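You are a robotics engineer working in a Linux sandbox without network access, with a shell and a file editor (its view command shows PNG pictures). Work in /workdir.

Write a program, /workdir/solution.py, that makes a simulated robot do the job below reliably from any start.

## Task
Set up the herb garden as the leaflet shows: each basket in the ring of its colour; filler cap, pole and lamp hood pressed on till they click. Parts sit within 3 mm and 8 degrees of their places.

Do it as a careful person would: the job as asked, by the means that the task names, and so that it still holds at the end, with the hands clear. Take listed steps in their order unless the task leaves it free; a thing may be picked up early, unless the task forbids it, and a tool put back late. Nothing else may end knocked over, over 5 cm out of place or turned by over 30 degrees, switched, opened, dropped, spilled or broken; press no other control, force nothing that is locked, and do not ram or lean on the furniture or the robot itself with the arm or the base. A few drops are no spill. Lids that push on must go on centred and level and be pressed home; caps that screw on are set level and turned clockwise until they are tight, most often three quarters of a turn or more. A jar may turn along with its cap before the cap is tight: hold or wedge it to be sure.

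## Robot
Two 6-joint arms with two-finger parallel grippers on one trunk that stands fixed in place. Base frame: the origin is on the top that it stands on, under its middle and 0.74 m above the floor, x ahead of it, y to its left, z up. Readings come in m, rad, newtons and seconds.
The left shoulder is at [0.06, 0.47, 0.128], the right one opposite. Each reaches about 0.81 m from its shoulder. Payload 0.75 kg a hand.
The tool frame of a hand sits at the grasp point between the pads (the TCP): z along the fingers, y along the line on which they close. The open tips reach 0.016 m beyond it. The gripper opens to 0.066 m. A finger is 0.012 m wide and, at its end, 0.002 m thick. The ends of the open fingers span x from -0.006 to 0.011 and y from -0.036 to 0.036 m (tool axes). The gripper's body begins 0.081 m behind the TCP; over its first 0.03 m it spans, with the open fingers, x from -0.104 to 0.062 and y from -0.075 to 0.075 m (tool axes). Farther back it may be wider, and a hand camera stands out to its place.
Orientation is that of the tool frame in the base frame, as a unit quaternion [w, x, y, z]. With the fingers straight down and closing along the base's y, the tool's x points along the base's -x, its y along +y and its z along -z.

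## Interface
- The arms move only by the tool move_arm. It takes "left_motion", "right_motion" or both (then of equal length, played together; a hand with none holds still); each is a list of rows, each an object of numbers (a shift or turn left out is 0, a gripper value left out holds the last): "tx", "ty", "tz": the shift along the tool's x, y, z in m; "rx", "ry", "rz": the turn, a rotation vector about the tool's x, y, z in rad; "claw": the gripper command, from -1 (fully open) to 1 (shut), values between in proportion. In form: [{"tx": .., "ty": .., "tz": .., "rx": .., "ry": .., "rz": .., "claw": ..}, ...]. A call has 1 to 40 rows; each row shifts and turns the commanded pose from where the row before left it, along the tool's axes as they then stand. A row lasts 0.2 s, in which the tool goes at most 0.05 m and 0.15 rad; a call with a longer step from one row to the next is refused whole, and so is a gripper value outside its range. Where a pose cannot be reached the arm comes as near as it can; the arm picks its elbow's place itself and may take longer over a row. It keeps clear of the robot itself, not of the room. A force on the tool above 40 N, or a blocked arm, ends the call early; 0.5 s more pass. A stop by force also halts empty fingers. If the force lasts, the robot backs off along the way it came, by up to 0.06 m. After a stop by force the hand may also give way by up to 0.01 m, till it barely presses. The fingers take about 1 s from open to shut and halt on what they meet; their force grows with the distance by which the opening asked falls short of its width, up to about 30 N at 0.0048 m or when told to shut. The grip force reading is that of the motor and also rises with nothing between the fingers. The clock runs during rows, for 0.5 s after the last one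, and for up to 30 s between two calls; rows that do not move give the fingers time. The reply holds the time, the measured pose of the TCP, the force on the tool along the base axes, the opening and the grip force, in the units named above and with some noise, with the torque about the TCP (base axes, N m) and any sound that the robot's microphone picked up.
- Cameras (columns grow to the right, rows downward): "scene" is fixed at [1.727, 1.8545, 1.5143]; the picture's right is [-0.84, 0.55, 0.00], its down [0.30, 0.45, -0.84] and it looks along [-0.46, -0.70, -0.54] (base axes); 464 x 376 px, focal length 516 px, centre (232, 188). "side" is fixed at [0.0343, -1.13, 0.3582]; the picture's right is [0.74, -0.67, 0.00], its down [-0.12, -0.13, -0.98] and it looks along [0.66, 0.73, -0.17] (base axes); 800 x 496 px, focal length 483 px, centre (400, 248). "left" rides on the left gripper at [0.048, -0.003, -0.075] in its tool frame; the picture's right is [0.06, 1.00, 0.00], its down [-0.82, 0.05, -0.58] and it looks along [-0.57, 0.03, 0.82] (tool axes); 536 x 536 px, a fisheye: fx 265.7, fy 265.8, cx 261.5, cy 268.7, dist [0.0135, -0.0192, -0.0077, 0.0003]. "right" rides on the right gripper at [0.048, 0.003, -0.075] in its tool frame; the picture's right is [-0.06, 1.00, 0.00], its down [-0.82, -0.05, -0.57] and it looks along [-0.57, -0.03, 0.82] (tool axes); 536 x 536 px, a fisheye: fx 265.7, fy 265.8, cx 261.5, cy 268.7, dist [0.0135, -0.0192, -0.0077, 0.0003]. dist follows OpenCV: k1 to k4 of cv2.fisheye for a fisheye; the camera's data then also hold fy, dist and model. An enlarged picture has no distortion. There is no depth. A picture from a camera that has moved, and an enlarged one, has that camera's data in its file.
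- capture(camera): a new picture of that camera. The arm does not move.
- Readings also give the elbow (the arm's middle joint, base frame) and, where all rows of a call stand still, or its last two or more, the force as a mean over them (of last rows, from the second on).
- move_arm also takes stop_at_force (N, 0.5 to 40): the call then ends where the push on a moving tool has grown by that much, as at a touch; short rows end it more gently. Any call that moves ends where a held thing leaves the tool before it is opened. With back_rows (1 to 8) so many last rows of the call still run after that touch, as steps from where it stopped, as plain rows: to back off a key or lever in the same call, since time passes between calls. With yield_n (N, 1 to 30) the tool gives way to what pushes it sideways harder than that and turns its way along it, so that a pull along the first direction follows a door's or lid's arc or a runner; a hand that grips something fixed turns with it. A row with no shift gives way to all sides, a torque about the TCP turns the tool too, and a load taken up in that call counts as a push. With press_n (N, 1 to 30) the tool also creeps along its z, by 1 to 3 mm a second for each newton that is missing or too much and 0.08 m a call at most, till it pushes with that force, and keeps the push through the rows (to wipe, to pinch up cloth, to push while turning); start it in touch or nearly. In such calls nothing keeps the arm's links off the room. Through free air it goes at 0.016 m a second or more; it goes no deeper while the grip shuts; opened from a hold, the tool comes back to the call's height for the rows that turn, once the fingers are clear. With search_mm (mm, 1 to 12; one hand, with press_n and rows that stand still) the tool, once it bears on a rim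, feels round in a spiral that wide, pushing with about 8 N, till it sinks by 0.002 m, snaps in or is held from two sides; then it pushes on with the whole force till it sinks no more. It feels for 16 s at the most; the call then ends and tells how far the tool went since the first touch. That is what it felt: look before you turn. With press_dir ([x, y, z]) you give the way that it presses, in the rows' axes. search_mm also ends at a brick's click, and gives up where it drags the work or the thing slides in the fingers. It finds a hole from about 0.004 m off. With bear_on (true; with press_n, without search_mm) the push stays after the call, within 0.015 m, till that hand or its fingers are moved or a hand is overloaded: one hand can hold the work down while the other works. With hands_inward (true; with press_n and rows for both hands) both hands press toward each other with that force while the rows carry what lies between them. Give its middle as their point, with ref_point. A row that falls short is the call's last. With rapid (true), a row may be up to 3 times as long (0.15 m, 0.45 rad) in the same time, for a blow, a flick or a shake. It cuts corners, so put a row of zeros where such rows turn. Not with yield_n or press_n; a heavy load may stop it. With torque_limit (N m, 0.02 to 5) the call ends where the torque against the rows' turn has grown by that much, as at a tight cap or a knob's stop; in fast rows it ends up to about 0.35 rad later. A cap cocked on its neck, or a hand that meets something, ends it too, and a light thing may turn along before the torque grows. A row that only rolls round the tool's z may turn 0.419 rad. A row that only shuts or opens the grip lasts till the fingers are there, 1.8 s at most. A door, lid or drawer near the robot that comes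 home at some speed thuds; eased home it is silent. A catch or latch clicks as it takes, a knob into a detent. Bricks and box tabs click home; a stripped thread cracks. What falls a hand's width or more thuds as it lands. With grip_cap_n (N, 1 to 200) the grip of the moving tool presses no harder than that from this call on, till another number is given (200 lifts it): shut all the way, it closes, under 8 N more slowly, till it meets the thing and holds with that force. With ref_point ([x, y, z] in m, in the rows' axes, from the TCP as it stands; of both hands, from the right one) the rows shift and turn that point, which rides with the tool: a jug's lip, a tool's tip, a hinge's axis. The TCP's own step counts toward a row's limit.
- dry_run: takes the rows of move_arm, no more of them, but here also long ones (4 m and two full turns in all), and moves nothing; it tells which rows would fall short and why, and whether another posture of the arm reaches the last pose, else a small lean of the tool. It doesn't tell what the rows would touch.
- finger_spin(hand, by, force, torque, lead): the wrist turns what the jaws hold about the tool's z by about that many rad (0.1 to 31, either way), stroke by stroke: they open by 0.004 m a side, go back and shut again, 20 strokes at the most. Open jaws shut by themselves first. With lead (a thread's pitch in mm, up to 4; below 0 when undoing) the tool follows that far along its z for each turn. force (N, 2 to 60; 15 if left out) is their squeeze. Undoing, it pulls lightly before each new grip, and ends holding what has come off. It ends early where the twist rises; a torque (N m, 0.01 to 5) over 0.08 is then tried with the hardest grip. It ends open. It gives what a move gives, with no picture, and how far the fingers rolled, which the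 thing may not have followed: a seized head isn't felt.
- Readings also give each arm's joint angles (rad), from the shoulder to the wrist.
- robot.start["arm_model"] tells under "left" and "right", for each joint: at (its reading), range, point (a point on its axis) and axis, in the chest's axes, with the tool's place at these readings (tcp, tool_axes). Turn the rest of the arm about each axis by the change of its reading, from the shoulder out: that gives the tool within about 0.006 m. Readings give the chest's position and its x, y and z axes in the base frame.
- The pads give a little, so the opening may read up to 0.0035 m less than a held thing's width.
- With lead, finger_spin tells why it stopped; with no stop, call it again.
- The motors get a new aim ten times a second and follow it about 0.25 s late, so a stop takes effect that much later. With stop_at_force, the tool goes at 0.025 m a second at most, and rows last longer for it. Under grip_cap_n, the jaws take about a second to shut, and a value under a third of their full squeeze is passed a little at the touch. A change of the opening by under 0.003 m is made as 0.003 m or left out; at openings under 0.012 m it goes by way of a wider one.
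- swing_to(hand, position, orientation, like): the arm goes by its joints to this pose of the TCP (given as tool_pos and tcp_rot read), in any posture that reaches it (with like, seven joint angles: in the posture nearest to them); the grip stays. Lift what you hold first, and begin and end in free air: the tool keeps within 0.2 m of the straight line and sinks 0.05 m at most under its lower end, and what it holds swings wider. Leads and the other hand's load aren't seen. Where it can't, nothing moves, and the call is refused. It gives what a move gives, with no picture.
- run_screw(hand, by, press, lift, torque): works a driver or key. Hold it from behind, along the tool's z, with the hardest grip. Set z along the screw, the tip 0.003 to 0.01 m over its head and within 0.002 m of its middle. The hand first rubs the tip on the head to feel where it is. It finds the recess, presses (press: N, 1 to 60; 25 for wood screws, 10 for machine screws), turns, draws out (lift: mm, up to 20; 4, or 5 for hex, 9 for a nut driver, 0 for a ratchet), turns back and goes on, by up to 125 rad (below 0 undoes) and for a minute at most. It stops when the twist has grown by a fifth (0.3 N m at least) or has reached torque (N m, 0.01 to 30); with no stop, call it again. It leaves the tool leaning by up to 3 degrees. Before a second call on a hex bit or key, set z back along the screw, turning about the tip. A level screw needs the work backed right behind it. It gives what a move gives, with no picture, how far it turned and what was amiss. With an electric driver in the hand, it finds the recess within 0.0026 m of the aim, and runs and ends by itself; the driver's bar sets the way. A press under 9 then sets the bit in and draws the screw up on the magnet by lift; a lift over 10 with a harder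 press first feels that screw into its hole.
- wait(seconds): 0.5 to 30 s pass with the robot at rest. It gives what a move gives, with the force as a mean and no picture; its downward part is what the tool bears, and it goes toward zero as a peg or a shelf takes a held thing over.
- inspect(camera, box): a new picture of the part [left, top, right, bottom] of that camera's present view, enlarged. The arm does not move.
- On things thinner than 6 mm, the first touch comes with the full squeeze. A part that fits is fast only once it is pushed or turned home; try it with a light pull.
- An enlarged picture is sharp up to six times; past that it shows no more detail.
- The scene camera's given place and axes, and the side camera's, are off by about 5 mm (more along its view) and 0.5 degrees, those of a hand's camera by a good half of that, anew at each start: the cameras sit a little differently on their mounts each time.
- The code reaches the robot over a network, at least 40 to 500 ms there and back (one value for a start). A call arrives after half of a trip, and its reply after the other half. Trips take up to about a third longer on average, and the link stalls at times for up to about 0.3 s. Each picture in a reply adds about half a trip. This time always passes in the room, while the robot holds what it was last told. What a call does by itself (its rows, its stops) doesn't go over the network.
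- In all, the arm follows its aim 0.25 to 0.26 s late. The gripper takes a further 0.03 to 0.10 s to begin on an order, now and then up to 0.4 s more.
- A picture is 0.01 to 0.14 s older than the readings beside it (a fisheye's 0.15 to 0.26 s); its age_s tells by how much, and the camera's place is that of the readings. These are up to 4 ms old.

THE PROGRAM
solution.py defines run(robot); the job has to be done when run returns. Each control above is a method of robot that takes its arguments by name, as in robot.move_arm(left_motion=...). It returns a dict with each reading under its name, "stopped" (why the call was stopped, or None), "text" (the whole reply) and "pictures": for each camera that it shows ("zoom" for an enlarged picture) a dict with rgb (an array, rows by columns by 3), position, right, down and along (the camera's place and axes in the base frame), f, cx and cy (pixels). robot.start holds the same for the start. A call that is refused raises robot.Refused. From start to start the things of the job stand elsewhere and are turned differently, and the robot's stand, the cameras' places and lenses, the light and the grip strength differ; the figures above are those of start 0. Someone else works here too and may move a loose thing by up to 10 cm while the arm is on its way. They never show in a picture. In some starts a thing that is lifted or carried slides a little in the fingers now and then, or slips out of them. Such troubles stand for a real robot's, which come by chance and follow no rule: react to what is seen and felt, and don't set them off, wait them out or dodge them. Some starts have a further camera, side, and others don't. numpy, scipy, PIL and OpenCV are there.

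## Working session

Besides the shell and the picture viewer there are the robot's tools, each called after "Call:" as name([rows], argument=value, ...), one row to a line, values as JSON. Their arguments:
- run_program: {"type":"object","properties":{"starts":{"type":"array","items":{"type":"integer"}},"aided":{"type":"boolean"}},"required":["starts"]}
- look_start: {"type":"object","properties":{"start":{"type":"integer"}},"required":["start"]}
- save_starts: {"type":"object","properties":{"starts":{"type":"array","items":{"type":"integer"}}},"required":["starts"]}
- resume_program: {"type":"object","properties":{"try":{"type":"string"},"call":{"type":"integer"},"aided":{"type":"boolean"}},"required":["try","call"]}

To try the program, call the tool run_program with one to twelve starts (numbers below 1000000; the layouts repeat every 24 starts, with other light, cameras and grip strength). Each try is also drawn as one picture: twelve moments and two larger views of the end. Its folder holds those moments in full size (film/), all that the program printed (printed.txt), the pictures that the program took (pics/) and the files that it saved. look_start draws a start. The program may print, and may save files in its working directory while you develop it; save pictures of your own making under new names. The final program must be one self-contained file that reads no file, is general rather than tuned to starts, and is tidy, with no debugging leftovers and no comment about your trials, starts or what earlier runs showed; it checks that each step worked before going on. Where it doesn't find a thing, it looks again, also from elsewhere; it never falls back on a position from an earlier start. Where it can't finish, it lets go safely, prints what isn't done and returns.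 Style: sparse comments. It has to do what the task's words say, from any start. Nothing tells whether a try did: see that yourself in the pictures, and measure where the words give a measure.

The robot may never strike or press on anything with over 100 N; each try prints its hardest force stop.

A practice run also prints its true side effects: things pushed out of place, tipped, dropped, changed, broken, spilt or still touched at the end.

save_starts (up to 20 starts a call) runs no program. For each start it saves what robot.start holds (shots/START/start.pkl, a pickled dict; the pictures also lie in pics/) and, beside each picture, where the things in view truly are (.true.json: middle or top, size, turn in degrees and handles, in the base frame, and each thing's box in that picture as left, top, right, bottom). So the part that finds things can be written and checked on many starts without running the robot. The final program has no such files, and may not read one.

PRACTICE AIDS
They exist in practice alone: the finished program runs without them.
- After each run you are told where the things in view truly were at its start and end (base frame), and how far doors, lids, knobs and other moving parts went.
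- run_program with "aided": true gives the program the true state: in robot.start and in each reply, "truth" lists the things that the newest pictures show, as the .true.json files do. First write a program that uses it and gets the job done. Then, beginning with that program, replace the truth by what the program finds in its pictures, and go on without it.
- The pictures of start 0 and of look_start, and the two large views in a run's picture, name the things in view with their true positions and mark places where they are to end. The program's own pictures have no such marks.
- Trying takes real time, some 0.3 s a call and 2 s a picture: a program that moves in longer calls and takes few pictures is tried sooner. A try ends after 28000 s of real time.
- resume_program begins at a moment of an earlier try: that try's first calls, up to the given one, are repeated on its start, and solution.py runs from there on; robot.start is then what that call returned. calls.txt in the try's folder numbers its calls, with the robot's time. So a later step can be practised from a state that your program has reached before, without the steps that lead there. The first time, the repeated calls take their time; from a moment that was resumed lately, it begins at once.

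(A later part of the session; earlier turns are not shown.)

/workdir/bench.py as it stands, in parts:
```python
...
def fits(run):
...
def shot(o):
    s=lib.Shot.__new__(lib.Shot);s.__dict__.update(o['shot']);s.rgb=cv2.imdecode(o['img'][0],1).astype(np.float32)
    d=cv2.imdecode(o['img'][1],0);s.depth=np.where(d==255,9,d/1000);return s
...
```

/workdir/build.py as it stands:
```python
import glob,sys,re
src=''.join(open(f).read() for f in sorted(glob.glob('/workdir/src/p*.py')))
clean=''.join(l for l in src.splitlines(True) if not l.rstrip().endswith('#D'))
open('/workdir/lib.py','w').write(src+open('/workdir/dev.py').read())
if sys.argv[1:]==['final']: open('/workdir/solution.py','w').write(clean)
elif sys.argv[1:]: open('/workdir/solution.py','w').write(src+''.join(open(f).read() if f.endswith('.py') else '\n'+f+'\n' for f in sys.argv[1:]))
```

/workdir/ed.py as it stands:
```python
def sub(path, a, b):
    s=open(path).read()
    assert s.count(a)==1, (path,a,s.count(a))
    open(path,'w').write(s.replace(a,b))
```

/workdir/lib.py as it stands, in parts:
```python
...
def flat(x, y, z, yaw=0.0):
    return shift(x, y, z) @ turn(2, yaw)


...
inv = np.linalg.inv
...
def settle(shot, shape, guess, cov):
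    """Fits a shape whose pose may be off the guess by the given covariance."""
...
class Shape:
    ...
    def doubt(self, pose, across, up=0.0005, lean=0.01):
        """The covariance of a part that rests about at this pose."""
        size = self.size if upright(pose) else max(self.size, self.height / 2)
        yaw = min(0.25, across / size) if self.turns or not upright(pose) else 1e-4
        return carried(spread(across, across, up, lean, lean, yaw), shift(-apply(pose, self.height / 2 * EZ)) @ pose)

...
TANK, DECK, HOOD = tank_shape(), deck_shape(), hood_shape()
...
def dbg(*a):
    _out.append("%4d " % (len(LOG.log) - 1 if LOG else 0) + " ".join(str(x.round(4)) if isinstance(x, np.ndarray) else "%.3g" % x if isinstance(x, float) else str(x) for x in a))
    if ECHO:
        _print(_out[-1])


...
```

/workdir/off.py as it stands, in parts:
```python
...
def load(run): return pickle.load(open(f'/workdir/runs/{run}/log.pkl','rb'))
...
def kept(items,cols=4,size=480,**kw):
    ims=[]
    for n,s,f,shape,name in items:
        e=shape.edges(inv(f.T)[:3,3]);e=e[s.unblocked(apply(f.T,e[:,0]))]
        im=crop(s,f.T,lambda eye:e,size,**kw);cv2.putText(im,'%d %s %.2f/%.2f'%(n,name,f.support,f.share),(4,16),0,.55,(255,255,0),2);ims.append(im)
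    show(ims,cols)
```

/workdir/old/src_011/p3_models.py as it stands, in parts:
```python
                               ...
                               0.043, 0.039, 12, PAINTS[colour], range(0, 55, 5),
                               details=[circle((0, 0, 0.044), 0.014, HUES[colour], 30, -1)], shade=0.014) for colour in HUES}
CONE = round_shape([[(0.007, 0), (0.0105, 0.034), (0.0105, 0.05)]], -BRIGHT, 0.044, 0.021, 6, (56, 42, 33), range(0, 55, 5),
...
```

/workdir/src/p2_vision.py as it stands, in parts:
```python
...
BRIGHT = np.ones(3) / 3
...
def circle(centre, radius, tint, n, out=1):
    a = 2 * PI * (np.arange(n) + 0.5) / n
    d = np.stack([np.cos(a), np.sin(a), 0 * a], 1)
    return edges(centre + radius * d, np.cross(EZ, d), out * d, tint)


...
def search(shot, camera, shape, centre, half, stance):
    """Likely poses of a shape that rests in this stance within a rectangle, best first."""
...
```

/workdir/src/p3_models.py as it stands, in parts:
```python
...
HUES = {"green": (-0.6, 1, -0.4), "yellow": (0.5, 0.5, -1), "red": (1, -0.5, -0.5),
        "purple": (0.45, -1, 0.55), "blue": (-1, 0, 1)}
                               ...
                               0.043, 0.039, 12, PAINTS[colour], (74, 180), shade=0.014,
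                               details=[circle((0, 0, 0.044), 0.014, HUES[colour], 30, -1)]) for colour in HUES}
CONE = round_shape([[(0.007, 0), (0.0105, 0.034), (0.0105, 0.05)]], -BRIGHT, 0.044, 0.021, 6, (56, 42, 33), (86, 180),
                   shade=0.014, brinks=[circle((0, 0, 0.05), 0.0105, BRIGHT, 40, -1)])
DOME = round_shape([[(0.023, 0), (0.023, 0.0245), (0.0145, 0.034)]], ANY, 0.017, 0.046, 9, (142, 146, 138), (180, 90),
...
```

View /tmp/m.png

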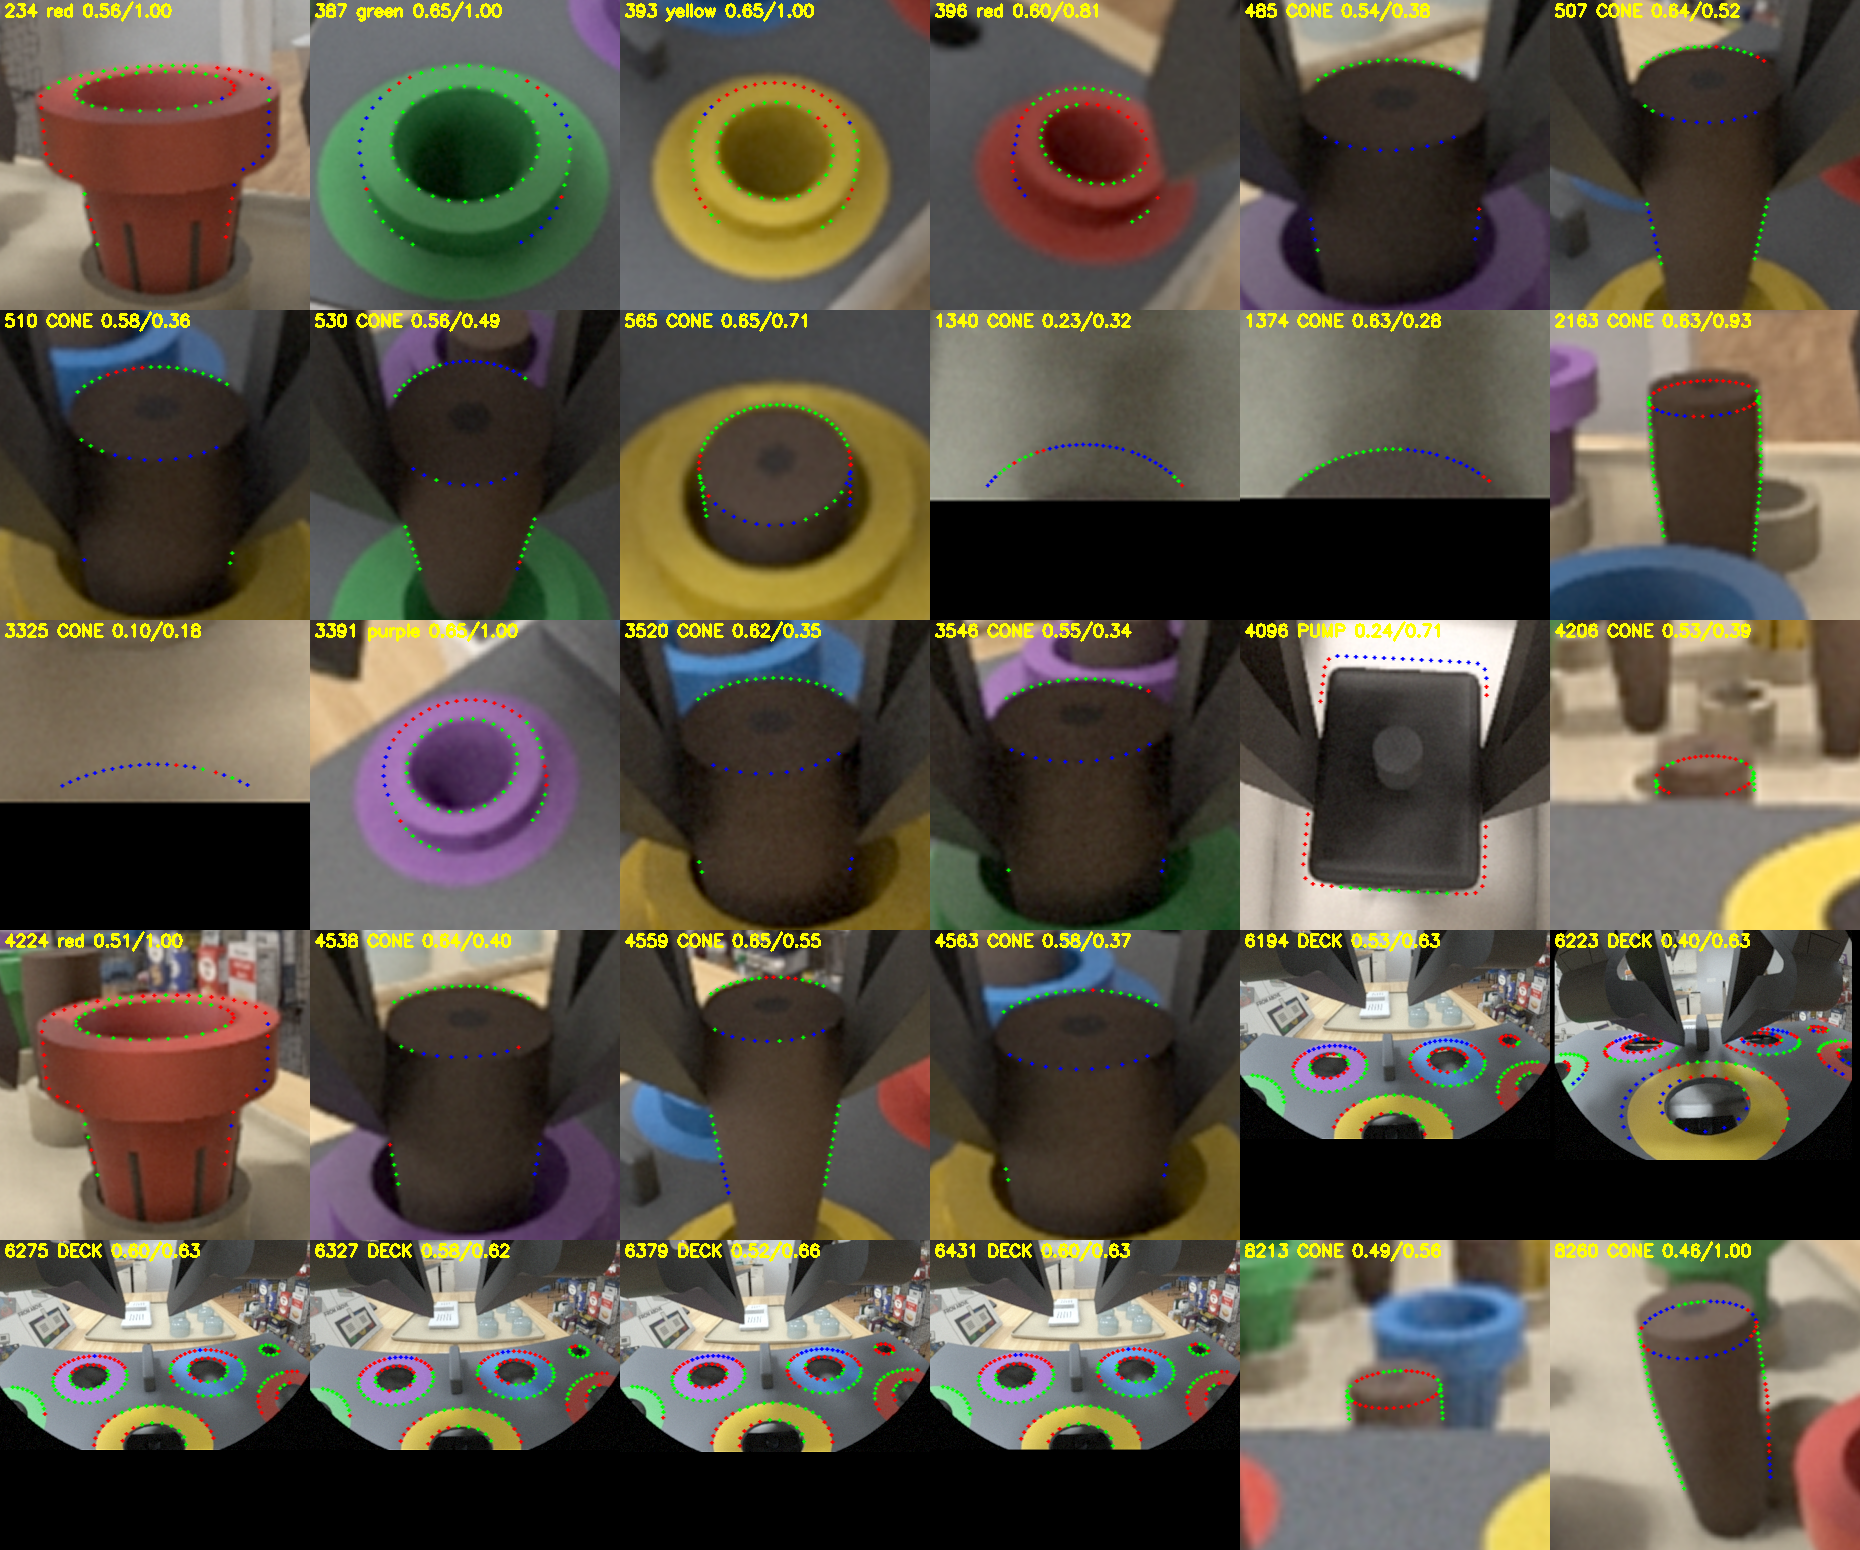

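```bash
cd /workdir && export OMP_NUM_THREADS=1 && cat > a.py <<'E'
from ed import sub
sub('src/p3_models.py','''shade=0.014, brinks=[circle((0, 0, 0.05), 0.0105, BRIGHT, 40, -1)])''','''shade=0.014)''')
sub('src/p3_models.py','''0.014, HUES[colour], 30, -1)''','''0.014, HUES[colour], 48, -1)''')
E
python3 a.py; python3 build.py; python3 b.py new CONE BASKET
python3 - <<'E'
import pickle
st=pickle.load(open('/workdir/shots/0/start.pkl','rb'))
print([j['range'] for j in st['arm_model']['left']['joints']] if 'joints' in st['arm_model']['left'] else st['arm_model']['left'].keys())
E
grep -n "carry right deck" -A28 runs/013_start6/dbg.txt | head -60 | cut -c1-170; grep -h "out of reach\|short" runs/013_start*/dbg.txt | cut -c1-330 | head -8
```

```text
BASKET       n= 205 sup p1,5,25,50 [0.78 0.87 0.95 0.99]  <.6:   0 (old  30) moved p50,95 [0.2 0.6] | neg n=63 p50,90,max [0.15 0.3  0.43] painted max 0.31
BASKET_held  n= 113 sup p1,5,25,50 [0.06 0.08 0.77 0.87]  <.6:  24 (old  46) moved p50,95 [0.2 0.6] | neg n=1 p50,90,max [0. 0. 0.] painted max 0.00
BASKET_in    n=  61 sup p1,5,25,50 [0.64 0.71 0.75 0.8 ]  <.6:   0 (old  18) moved p50,95 [0.3 0.7] | neg n=21 p50,90,max [0.11 0.16 0.23] painted max 0.00
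CONE         n= 150 sup p1,5,25,50 [0.38 0.69 0.91 0.97]  <.6:   5 (old  13) moved p50,95 [0.  0.4] | neg n=43 p50,90,max [0.25 0.45 0.68] painted max 0.27
CONE_held    n=  80 sup p1,5,25,50 [0.66 0.72 0.86 0.94]  <.6:   0 (old   1) moved p50,95 [0.  0.2] | neg n=1 p50,90,max [0. 0. 0.] painted max 0.00
CONE_in      n=  66 sup p1,5,25,50 [0.54 0.72 0.8  0.84]  <.6:   1 (old  36) moved p50,95 [0.1 0.4] | neg n=19 p50,90,max [0.13 0.25 0.33] painted max 0.21
dict_keys(['at', 'range', 'point', 'axis', 'slides', 'tcp', 'tool_axes'])
134: 118 carry right deck [ 0.4059 -0.2249  0.016 ] 0 grip 28 to [0.4611 0.0254 0.079 ]
135- 118   travel [ 0.3882 -0.2249  0.0807] -0.005 (0, 0)
136- 121   fit deck 1 0.706 [ 0.3 -0.2  0.3 -0.6  1.7 -1.1]
137- 121   fit yellow basket 0 0 [ 0.  0. -0.  0.  0.  0.]
138- 121   fit cone 0 0 [-0.  0. -0. -0.  0. -0.]
139- 121    trim [ 1.2695  0.9388 -0.1495]
140- 124   fit deck 0.994 0.592 [-0.1 -0.1 -0.3  2.1  2.4  0.2]
141- 124   at grasp [-1.   2.  -0.3 -2.4 -2.1 -1.5] 0.877
142- 124    trim [ 0.6795  1.9978 -0.08  ]
143- 125    trim [ 0.5019 -0.6855  0.0812]
144- 126   gap 0.0074 0.006
145- 129   fit deck 0.982 0.592 [ 0.1 -0.1  0.1  0.3  2.3  0.1]
146- 129   travel [0.46   0.044  0.1395] 0.00287 (0.09, 0)
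147- 133   travel [0.4411 0.2454 0.17  ] -0.005 (0, 0)
148- 136   fit tank 0.765 0.37 [-0.4  2.3  0.2  6.9  2.9 -2.1]
149- 136   fit deck 0.988 0.596 [ 0.1 -0.2  0.1  1.3 -1.1 -0.8]
150- 139   travel [0.4406 0.2478 0.1702] -0.005 (0, 0)
151- 142   fit tank 0.755 0.355 [ 0.1 -0.   0.1  4.7  1.4 -3.3]
152- 142   fit deck 0.982 0.592 [ 0.1 -0.2  0.2  3.1 -3.8 -1.5]
153- 142    trim [ 0.0687  1.4119 -0.0367]
154- 143    trim [-1.2092 -0.7197 -0.1088]
155- 144    trim [ 0.6116 -0.4188 -0.0911]
156- 145    trim [0.9172 0.9761 0.0136]
157- 146    trim [-0.599  -0.1575 -0.1024]
158- 148   at place [ 1.7  3.6  5.9 16.7 -9.  -5.2]
159- 149   at place [  1.6   5.9   5.   29.2 -10.7  -5.7]
160- 151   fit deck 0.994 0.578 [ 0.   0.1 -0.5 37.9  5.2 -0.4]
161- 151   holds [1.5 5.7 4.3] 0.0651 0.00484
162- 155   fit deck 0.189 0.695 [  0.6   4.    0.8  35.1 -41.2   6.2]
--
198: 191 carry right deck [0.4618 0.0335 0.083 ] 0.0679 grip 34 to [0.4612 0.0257 0.079 ]
199- 191   travel [0.4613 0.049  0.1471] -0.00176 (0, 0)
200- 194   fit deck 0.545 0.631 [-0.3  0.7  0.2 13.7 -3.6 -0.5]
201- 194 SETBACK the deck is not where it was
202- 194   travel [ 0.36 -0.48  0.24] -0.005 (0, 0)
203- 195   travel [0.4181 0.0859 0.1961] -0.005 (0, 0)
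204- 198   travel [0.4756 0.1003 0.1961] -0.005 (0, 0)
205- 201 SEEK deck [0.4618 0.0337 0.    ] 0.996 [0.4615 0.0337 0.0837 0.0706 0.0308]
206- 201   travel [0.4181 0.0784 0.1961] -0.005 (0, 0)
207- 204   fit tank 0.986 0.451 [ 0.3 -0.2  0.2 -0.3 -0.3 -2. ]
208- 204   learn 0.103
209- 204   travel [0.4622 0.0938 0.1961] -0.005 (0, 0)
210- 207   fit tank 0.882 0.42 [-0.   0.   0.   0.1  0.2  2.3]
211- 207   learn 0.359
212- 207   travel [0.36 0.46 0.26] -0.005 (0, 0)
213- 208   travel [ 0.4172 -0.03    0.1974] -0.005 (0, 0)
214- 211   fit tank 0.923 0.239 [-0.2  0.1  0.1  0.4  0.1 -0.8]
215- 211   learn 0.157
216- 211   travel [ 0.4471 -0.0465  0.1974] -0.005 (0, 0)
217- 214   fit tank 0.907 0.27 [-0.4 -0.1  0.1  0.4  0.4 -1.1]
218- 214   learn 0.309
219- 214   travel [ 0.399  -0.0083  0.1974] -0.005 (0, 0)
220- 217   fit tank 0.962 0.268 [-0.2 -0.1 -0.  -0.  -0.1 -3.5]
221- 217   learn 0.725
222- 217   holds [0.5 7.4 4.7] 0.0706 0.0149
223- 217   choose right 0.0134
224: 217 carry right deck [0.4615 0.0337 0.0837] 0.0706 grip 34 to [0.4614 0.0257 0.079 ]
225- 217   travel [0.4611 0.0492 0.1478] -0.00167 (0, 0)
226- 220   fit deck 0.624 0.631 [-0.1  0.2  0.1 19.  -5.6 -1.8]
227- 220   fit tank 0 0 [-0.  0. -0.  0. -0.  0.]
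 132 move_arm None right hand out of reach, approached as far as the arm can: row 4 (row 4: joint 5 at its end (1 is at the shoulder); short by 0.015 m and 0.0 rad)
```

```bash
cd /workdir && export OMP_NUM_THREADS=1 && python3 - <<'E'
import pickle
st=pickle.load(open('/workdir/shots/0/start.pkl','rb'))
print(st['arm_model']['left']['range'],st['arm_model']['right']['range'])
E
cat > a.py <<'E'
import bench,off,lib,pickle,sys
from off import np
from lib import *
items=[]
for k in (0,1,2,3,4,6,7,8):
    run=f'013_start{k}';F=bench.fits(run);L=off.load(run)
    for i,o in enumerate(F[:-1]):
        p=F[i+1]
        if o['kind']=='TANK' and o['shot']['side']=='left' and p['kind']=='DECK' and p['held'] and p['n']==o['n']:
            s=bench.shot(o);deck=p['cam']@p['T'];tank=o['cam']@o['T']
            tr={t['name']:t for t in L[o['n']][2]['truth']}
            G=o['cam']@o['guess']
            ft=settle(s,TANK,o['guess'],TANK.doubt(G,.005,.003,.015))
            b=s.blockers;s2=copy.copy(s);s2.blockers=[]
            fd=settle(s2,DECK,inv(o['cam'])@deck,DECK.doubt(deck,.004,.004,.02))
            rel=(inv(ft.T)@fd.T)[:3,3];rel0=(inv(tank)@deck)[:3,3]
            T=[v for n,v in tr.items() if 'tank' in n];D=[v for n,v in tr.items() if 'deck' in n]
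            t=''
            if T and D:
                a=np.radians(T[0]['turn_deg'] if 'turn_deg' in T[0] else 0)
                g=lambda v:np.array(v.get('middle',v.get('top')))
                t=((inv(flat(*g(T[0]),a))[:3]@np.r_[g(D[0]),1]+[0,.0135,0])*1e3).round(1)
            print(k,o['n'],'old',(rel0*1e3).round(1),'new',(rel*1e3).round(1),'true',t,'sup %.2f/%.2f %.2f/%.2f'%(ft.support,ft.share,fd.support,fd.share))
            if len(items)<8 and o['n']%2==0: items+=[(o['n'],s,ft,TANK,'t'),(o['n'],s2,fd,DECK,'d')]
print(T,D)
off.kept(items,4,450,gamma=.8)
E
python3 a.py
```

```text
[[-3.05433, 3.05433], [-1.81514, 1.22173], [0.0, 0.0], [0.03491, 3.10669], [-3.05433, 3.05433], [-1.8326, 2.19911], [-3.05433, 3.05433]] [[-3.05433, 3.05433], [-1.81514, 1.22173], [0.0, 0.0], [0.03491, 3.10669], [-3.05433, 3.05433], [-1.8326, 2.19911], [-3.05433, 3.05433]]Traceback (most recent call last):
  File "/workdir/a.py", line 22, in <module>
    t=((inv(flat(*g(T[0]),a))[:3]@np.r_[g(D[0]),1]+[0,.0135,0])*1e3).round(1)
            ~~~~^^^^^^^^^^^^
TypeError: iteration over a 0-d array
```

```bash
cd /workdir && export OMP_NUM_THREADS=1 && python3 - <<'E'
import off
L=off.load('013_start6');print(L[136][2]['truth'][:2])
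E
cat tru.py
```

```text
[{'name': 'herb garden tank', 'centre': [0.459, 0.039, 0.038], 'size': [0.27, 0.152, 0.075], 'yaw': 3.0, 'tilt': 0, 'foot_top_z': [0.0, 0.075]}, {'name': 'water pump', 'centre': [0.459, 0.026, 0.025], 'size': [0.044, 0.032, 0.042], 'yaw': 3.0, 'tilt': 0, 'foot_top_z': [0.004, 0.046]}]
import pickle,sys
L=pickle.load(open(f'/workdir/runs/{sys.argv[1]}/log.pkl','rb'));a,b=int(sys.argv[2]),int(sys.argv[3]);last={}
for n,(name,kw,r) in enumerate(L):
    if isinstance(r,str) or not a<=n<=b: continue
    for t in r.get('truth') or []:
        if any(x in t['name'] for x in sys.argv[4:]):
            key=(t['name'],tuple(t['centre']),t['tilt'])
            if key not in last: last[key]=1;print(n,name,t['name'],t['centre'],t['yaw'],t['tilt'])
```

```bash
cd /workdir && export OMP_NUM_THREADS=1 && sed -i "s/a=np.radians(T\[0\]\['turn_deg'\] if 'turn_deg' in T\[0\] else 0)/a=np.radians(T[0]['yaw'])/; s/g=lambda v:np.array(v.get('middle',v.get('top')))/g=lambda v:np.array(v['centre'])/; s/^print(T,D)//" a.py && python3 a.py
```

```text
0 181 old [  1.   -1.2 120.4] new [ -0.2  -1.8 117.9] true [-0.5  0.5 82. ] sup 0.88/0.37 0.94/0.97
0 187 old [ 0.3  1.1 95.4] new [-0.7  0.6 94. ] true [-1.4  2.5 58. ] sup 0.82/0.36 0.96/0.95
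1 138 old [ -0.1  -0.8 114.4] new [ -0.2  -3.  115.5] true [ 0.2 -2.5 79. ] sup 0.82/0.32 0.89/0.98
1 144 old [ 0.6 -0.9 96.5] new [ 0.2 -1.7 95.4] true [ 1.2 -2.6 59. ] sup 0.80/0.32 0.93/0.96
2 139 old [  2.7  -0.5 105.3] new [  2.5  -2.8 103.9] true [ 2.5 -1.6 68. ] sup 0.86/0.36 0.94/0.96
2 145 old [ 1.5 -0.1 84.4] new [ 1.4 -2.2 83.5] true [ 1.5 -0.6 47. ] sup 0.94/0.36 0.93/0.94
3 147 old [  0.4  -1.3 117.3] new [  0.   -2.2 118.3] true [ 0.5 -1.5 82. ] sup 0.78/0.37 0.92/0.96
3 153 old [ 0.3 -0.  96.6] new [-0.2 -0.4 95.5] true [ 0.6  1.5 60. ] sup 0.81/0.38 0.96/0.93
4 184 old [ -0.4  -3.3 120. ] new [ -1.8  -2.7 119.3] true [-1.8 -2.4 83. ] sup 0.82/0.37 0.95/0.99
4 190 old [-0.4 -0.6 94.3] new [-2.5 -0.4 93.3] true [-2.7 -0.4 57. ] sup 0.83/0.34 0.95/0.96
6 136 old [  1.7  -2.5 120. ] new [  1.6  -2.7 119.9] true [ 1.3 -0.6 84. ] sup 0.84/0.36 0.93/0.98
6 142 old [-0.1 -1.4 88. ] new [-1.6  1.  88.6] true [-1.7  0.6 52. ] sup 0.77/0.35 0.95/0.94
7 149 old [ -1.6  -3.8 119.6] new [ -2.4  -4.6 118.4] true [-2.6 -2.4 83. ] sup 0.74/0.38 0.92/0.96
7 155 old [ 0.  -1.3 94.9] new [-0.1 -1.  93.4] true [-0.5  0.5 58. ] sup 0.77/0.38 0.95/0.93
8 193 old [  0.5  -1.7 113.3] new [ -0.6  -2.7 112.2] true [-0.  -1.5 76. ] sup 0.80/0.37 0.95/0.97
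8 199 old [ 0.2 -0.6 94.8] new [-0.8 -1.5 94.2] true [-1.  -0.5 58. ] sup 0.80/0.37 0.94/0.95
```

View /tmp/m.png

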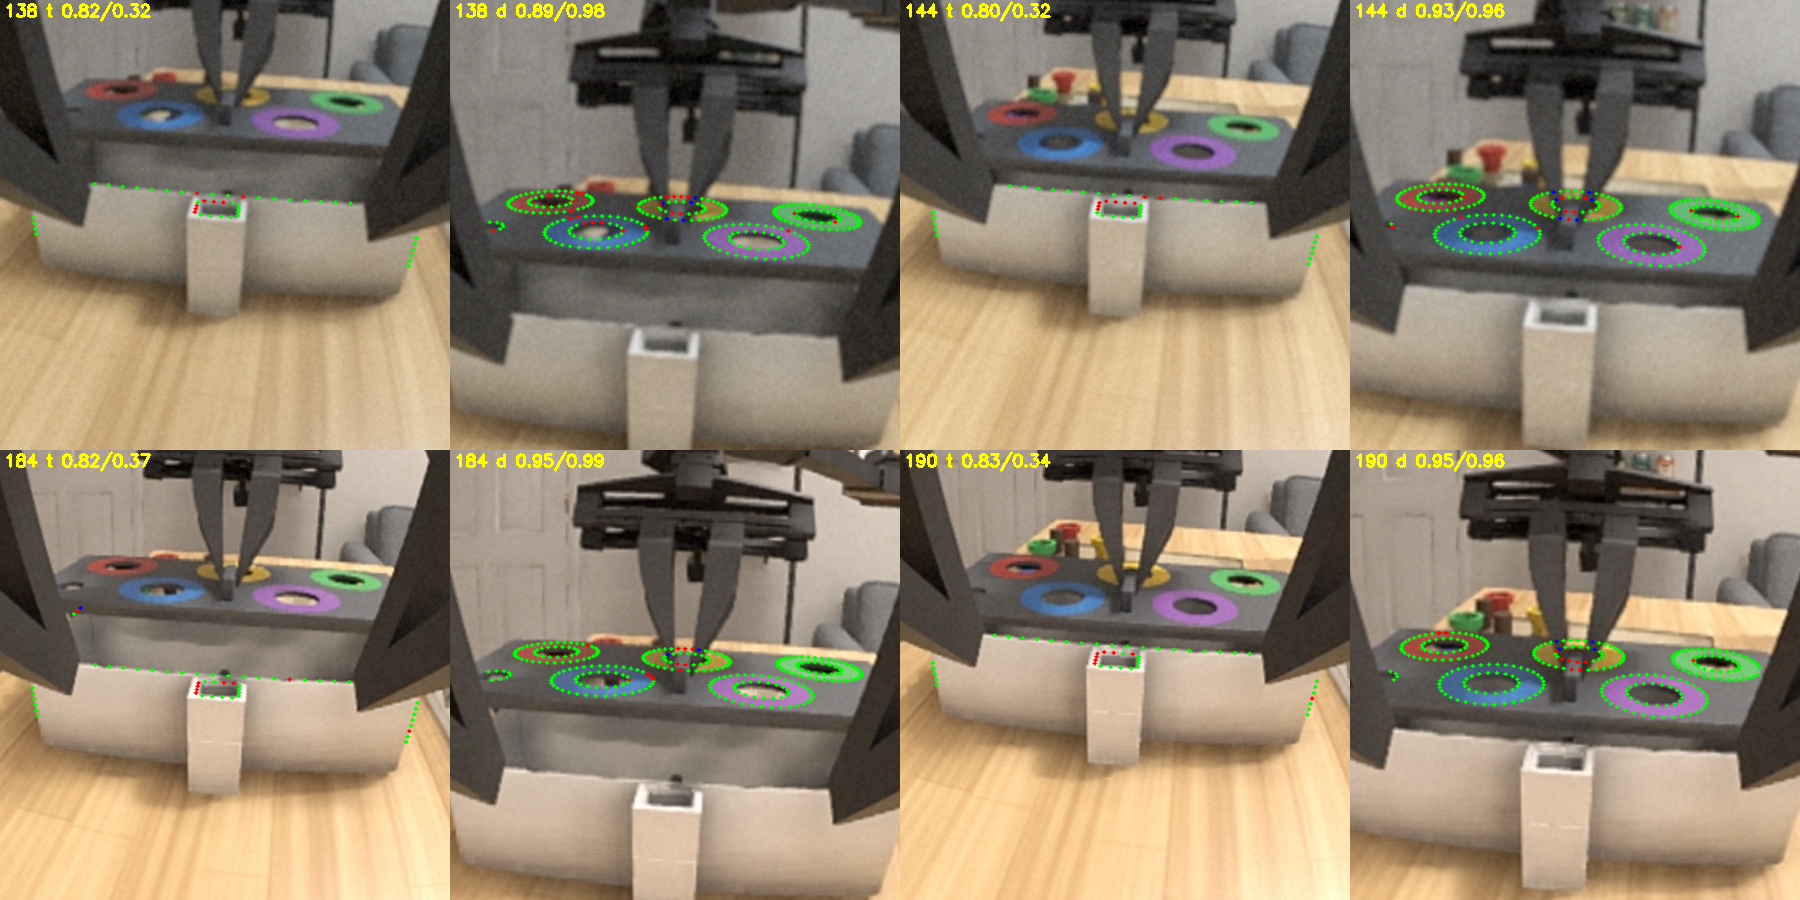

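```bash
cd /workdir && cat > a.py <<'E'
import re,glob,collections,numpy as np
D=collections.defaultdict(list)
for f in sorted(glob.glob('runs/013_start*/dbg.txt')):
    if 'start2' in f: continue
    L=open(f).read().split('\n');name=None;ap=None
    for i,l in enumerate(L):
        m=re.search(r'carry \w+ (.*?) \[',l)
        if m: name=m.group(1).split()[-1];ap=None
        if 'at place' in l: ap=np.array(l[l.index('[')+1:l.index(']')].split(),float)
        if ' holds ' in l and ap is not None:
            v=np.array(l[l.index('[')+1:l.index(']')].split(),float);D[name].append(np.r_[v,float(l.split()[-2])*1e3]);ap=None
np.set_printoptions(suppress=True,linewidth=200)
for k,v in D.items():
    v=np.array(v);print(k,len(v),'xy',np.percentile(np.hypot(v[:,0],v[:,1]),[50,90,100]).round(1),'z',np.percentile(v[:,2],[0,10,50,90,100]).round(1),'lean',np.percentile(v[:,3],[50,90,100]).round())
print(np.array(D['deck']))
E
python3 a.py; grep -h PRESSED runs/013_start*/dbg.txt
```

```text
pump 7 xy [0.6 1.1 1.2] z [-0.4 -0.3  0.9  1.1  1.1] lean [12. 22. 28.]
deck 7 xy [0.8 3.2 5.9] z [0.  0.3 0.7 3.7 4.3] lean [ 6. 39. 65.]
basket 22 xy [1.3 2.  2.7] z [-0.8  1.7  2.8  4.5  5.4] lean [ 7. 18. 20.]
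cone 20 xy [1.1 1.8 2.8] z [ 7.9  9.2 10.4 12.5 13.5] lean [10. 17. 22.]
dome 10 xy [0.9 1.4 1.4] z [-0.2  0.4  1.1  1.6  3. ] lean [23. 75. 81.]
cap 2 xy [0.4 0.4 0.4] z [1.3 1.4 1.6 1.8 1.8] lean [29. 49. 54.]
pole 2 xy [0.9 1.3 1.4] z [1.5 1.6 1.8 2.  2.1] lean [8. 8. 9.]
hood 2 xy [0.4 0.6 0.6] z [1.6 1.8 2.4 3.1 3.3] lean [13. 17. 18.]
[[-0.3   0.4   0.6   4.68]
 [-0.1   0.2   3.3  21.  ]
 [ 0.7  -0.4   0.7   1.55]
 [ 0.7   0.3   0.5   6.88]
 [ 1.5   5.7   4.3  65.1 ]
 [ 1.4  -0.5   0.8   5.52]
 [ 0.6  -0.   -0.    4.94]]
 782 PRESSED filler cap False [ 21.9774 -11.5879 -13.6825]
 798 PRESSED filler cap True [ 2.5918 -3.009  -0.9407]
 836 PRESSED pole True [-0.5929  0.142  -0.5829]
 878 PRESSED lamp hood True [ 1.247  -0.3691 -0.3817]
 805 PRESSED filler cap False [ 21.3681 -16.2518 -13.7532]
 822 PRESSED filler cap True [-0.7573 -0.5445 -1.073 ]
 865 PRESSED pole True [ 2.2431 -0.4667 -1.4566]
 906 PRESSED lamp hood True [-0.7827  0.4658 -1.0733]
```

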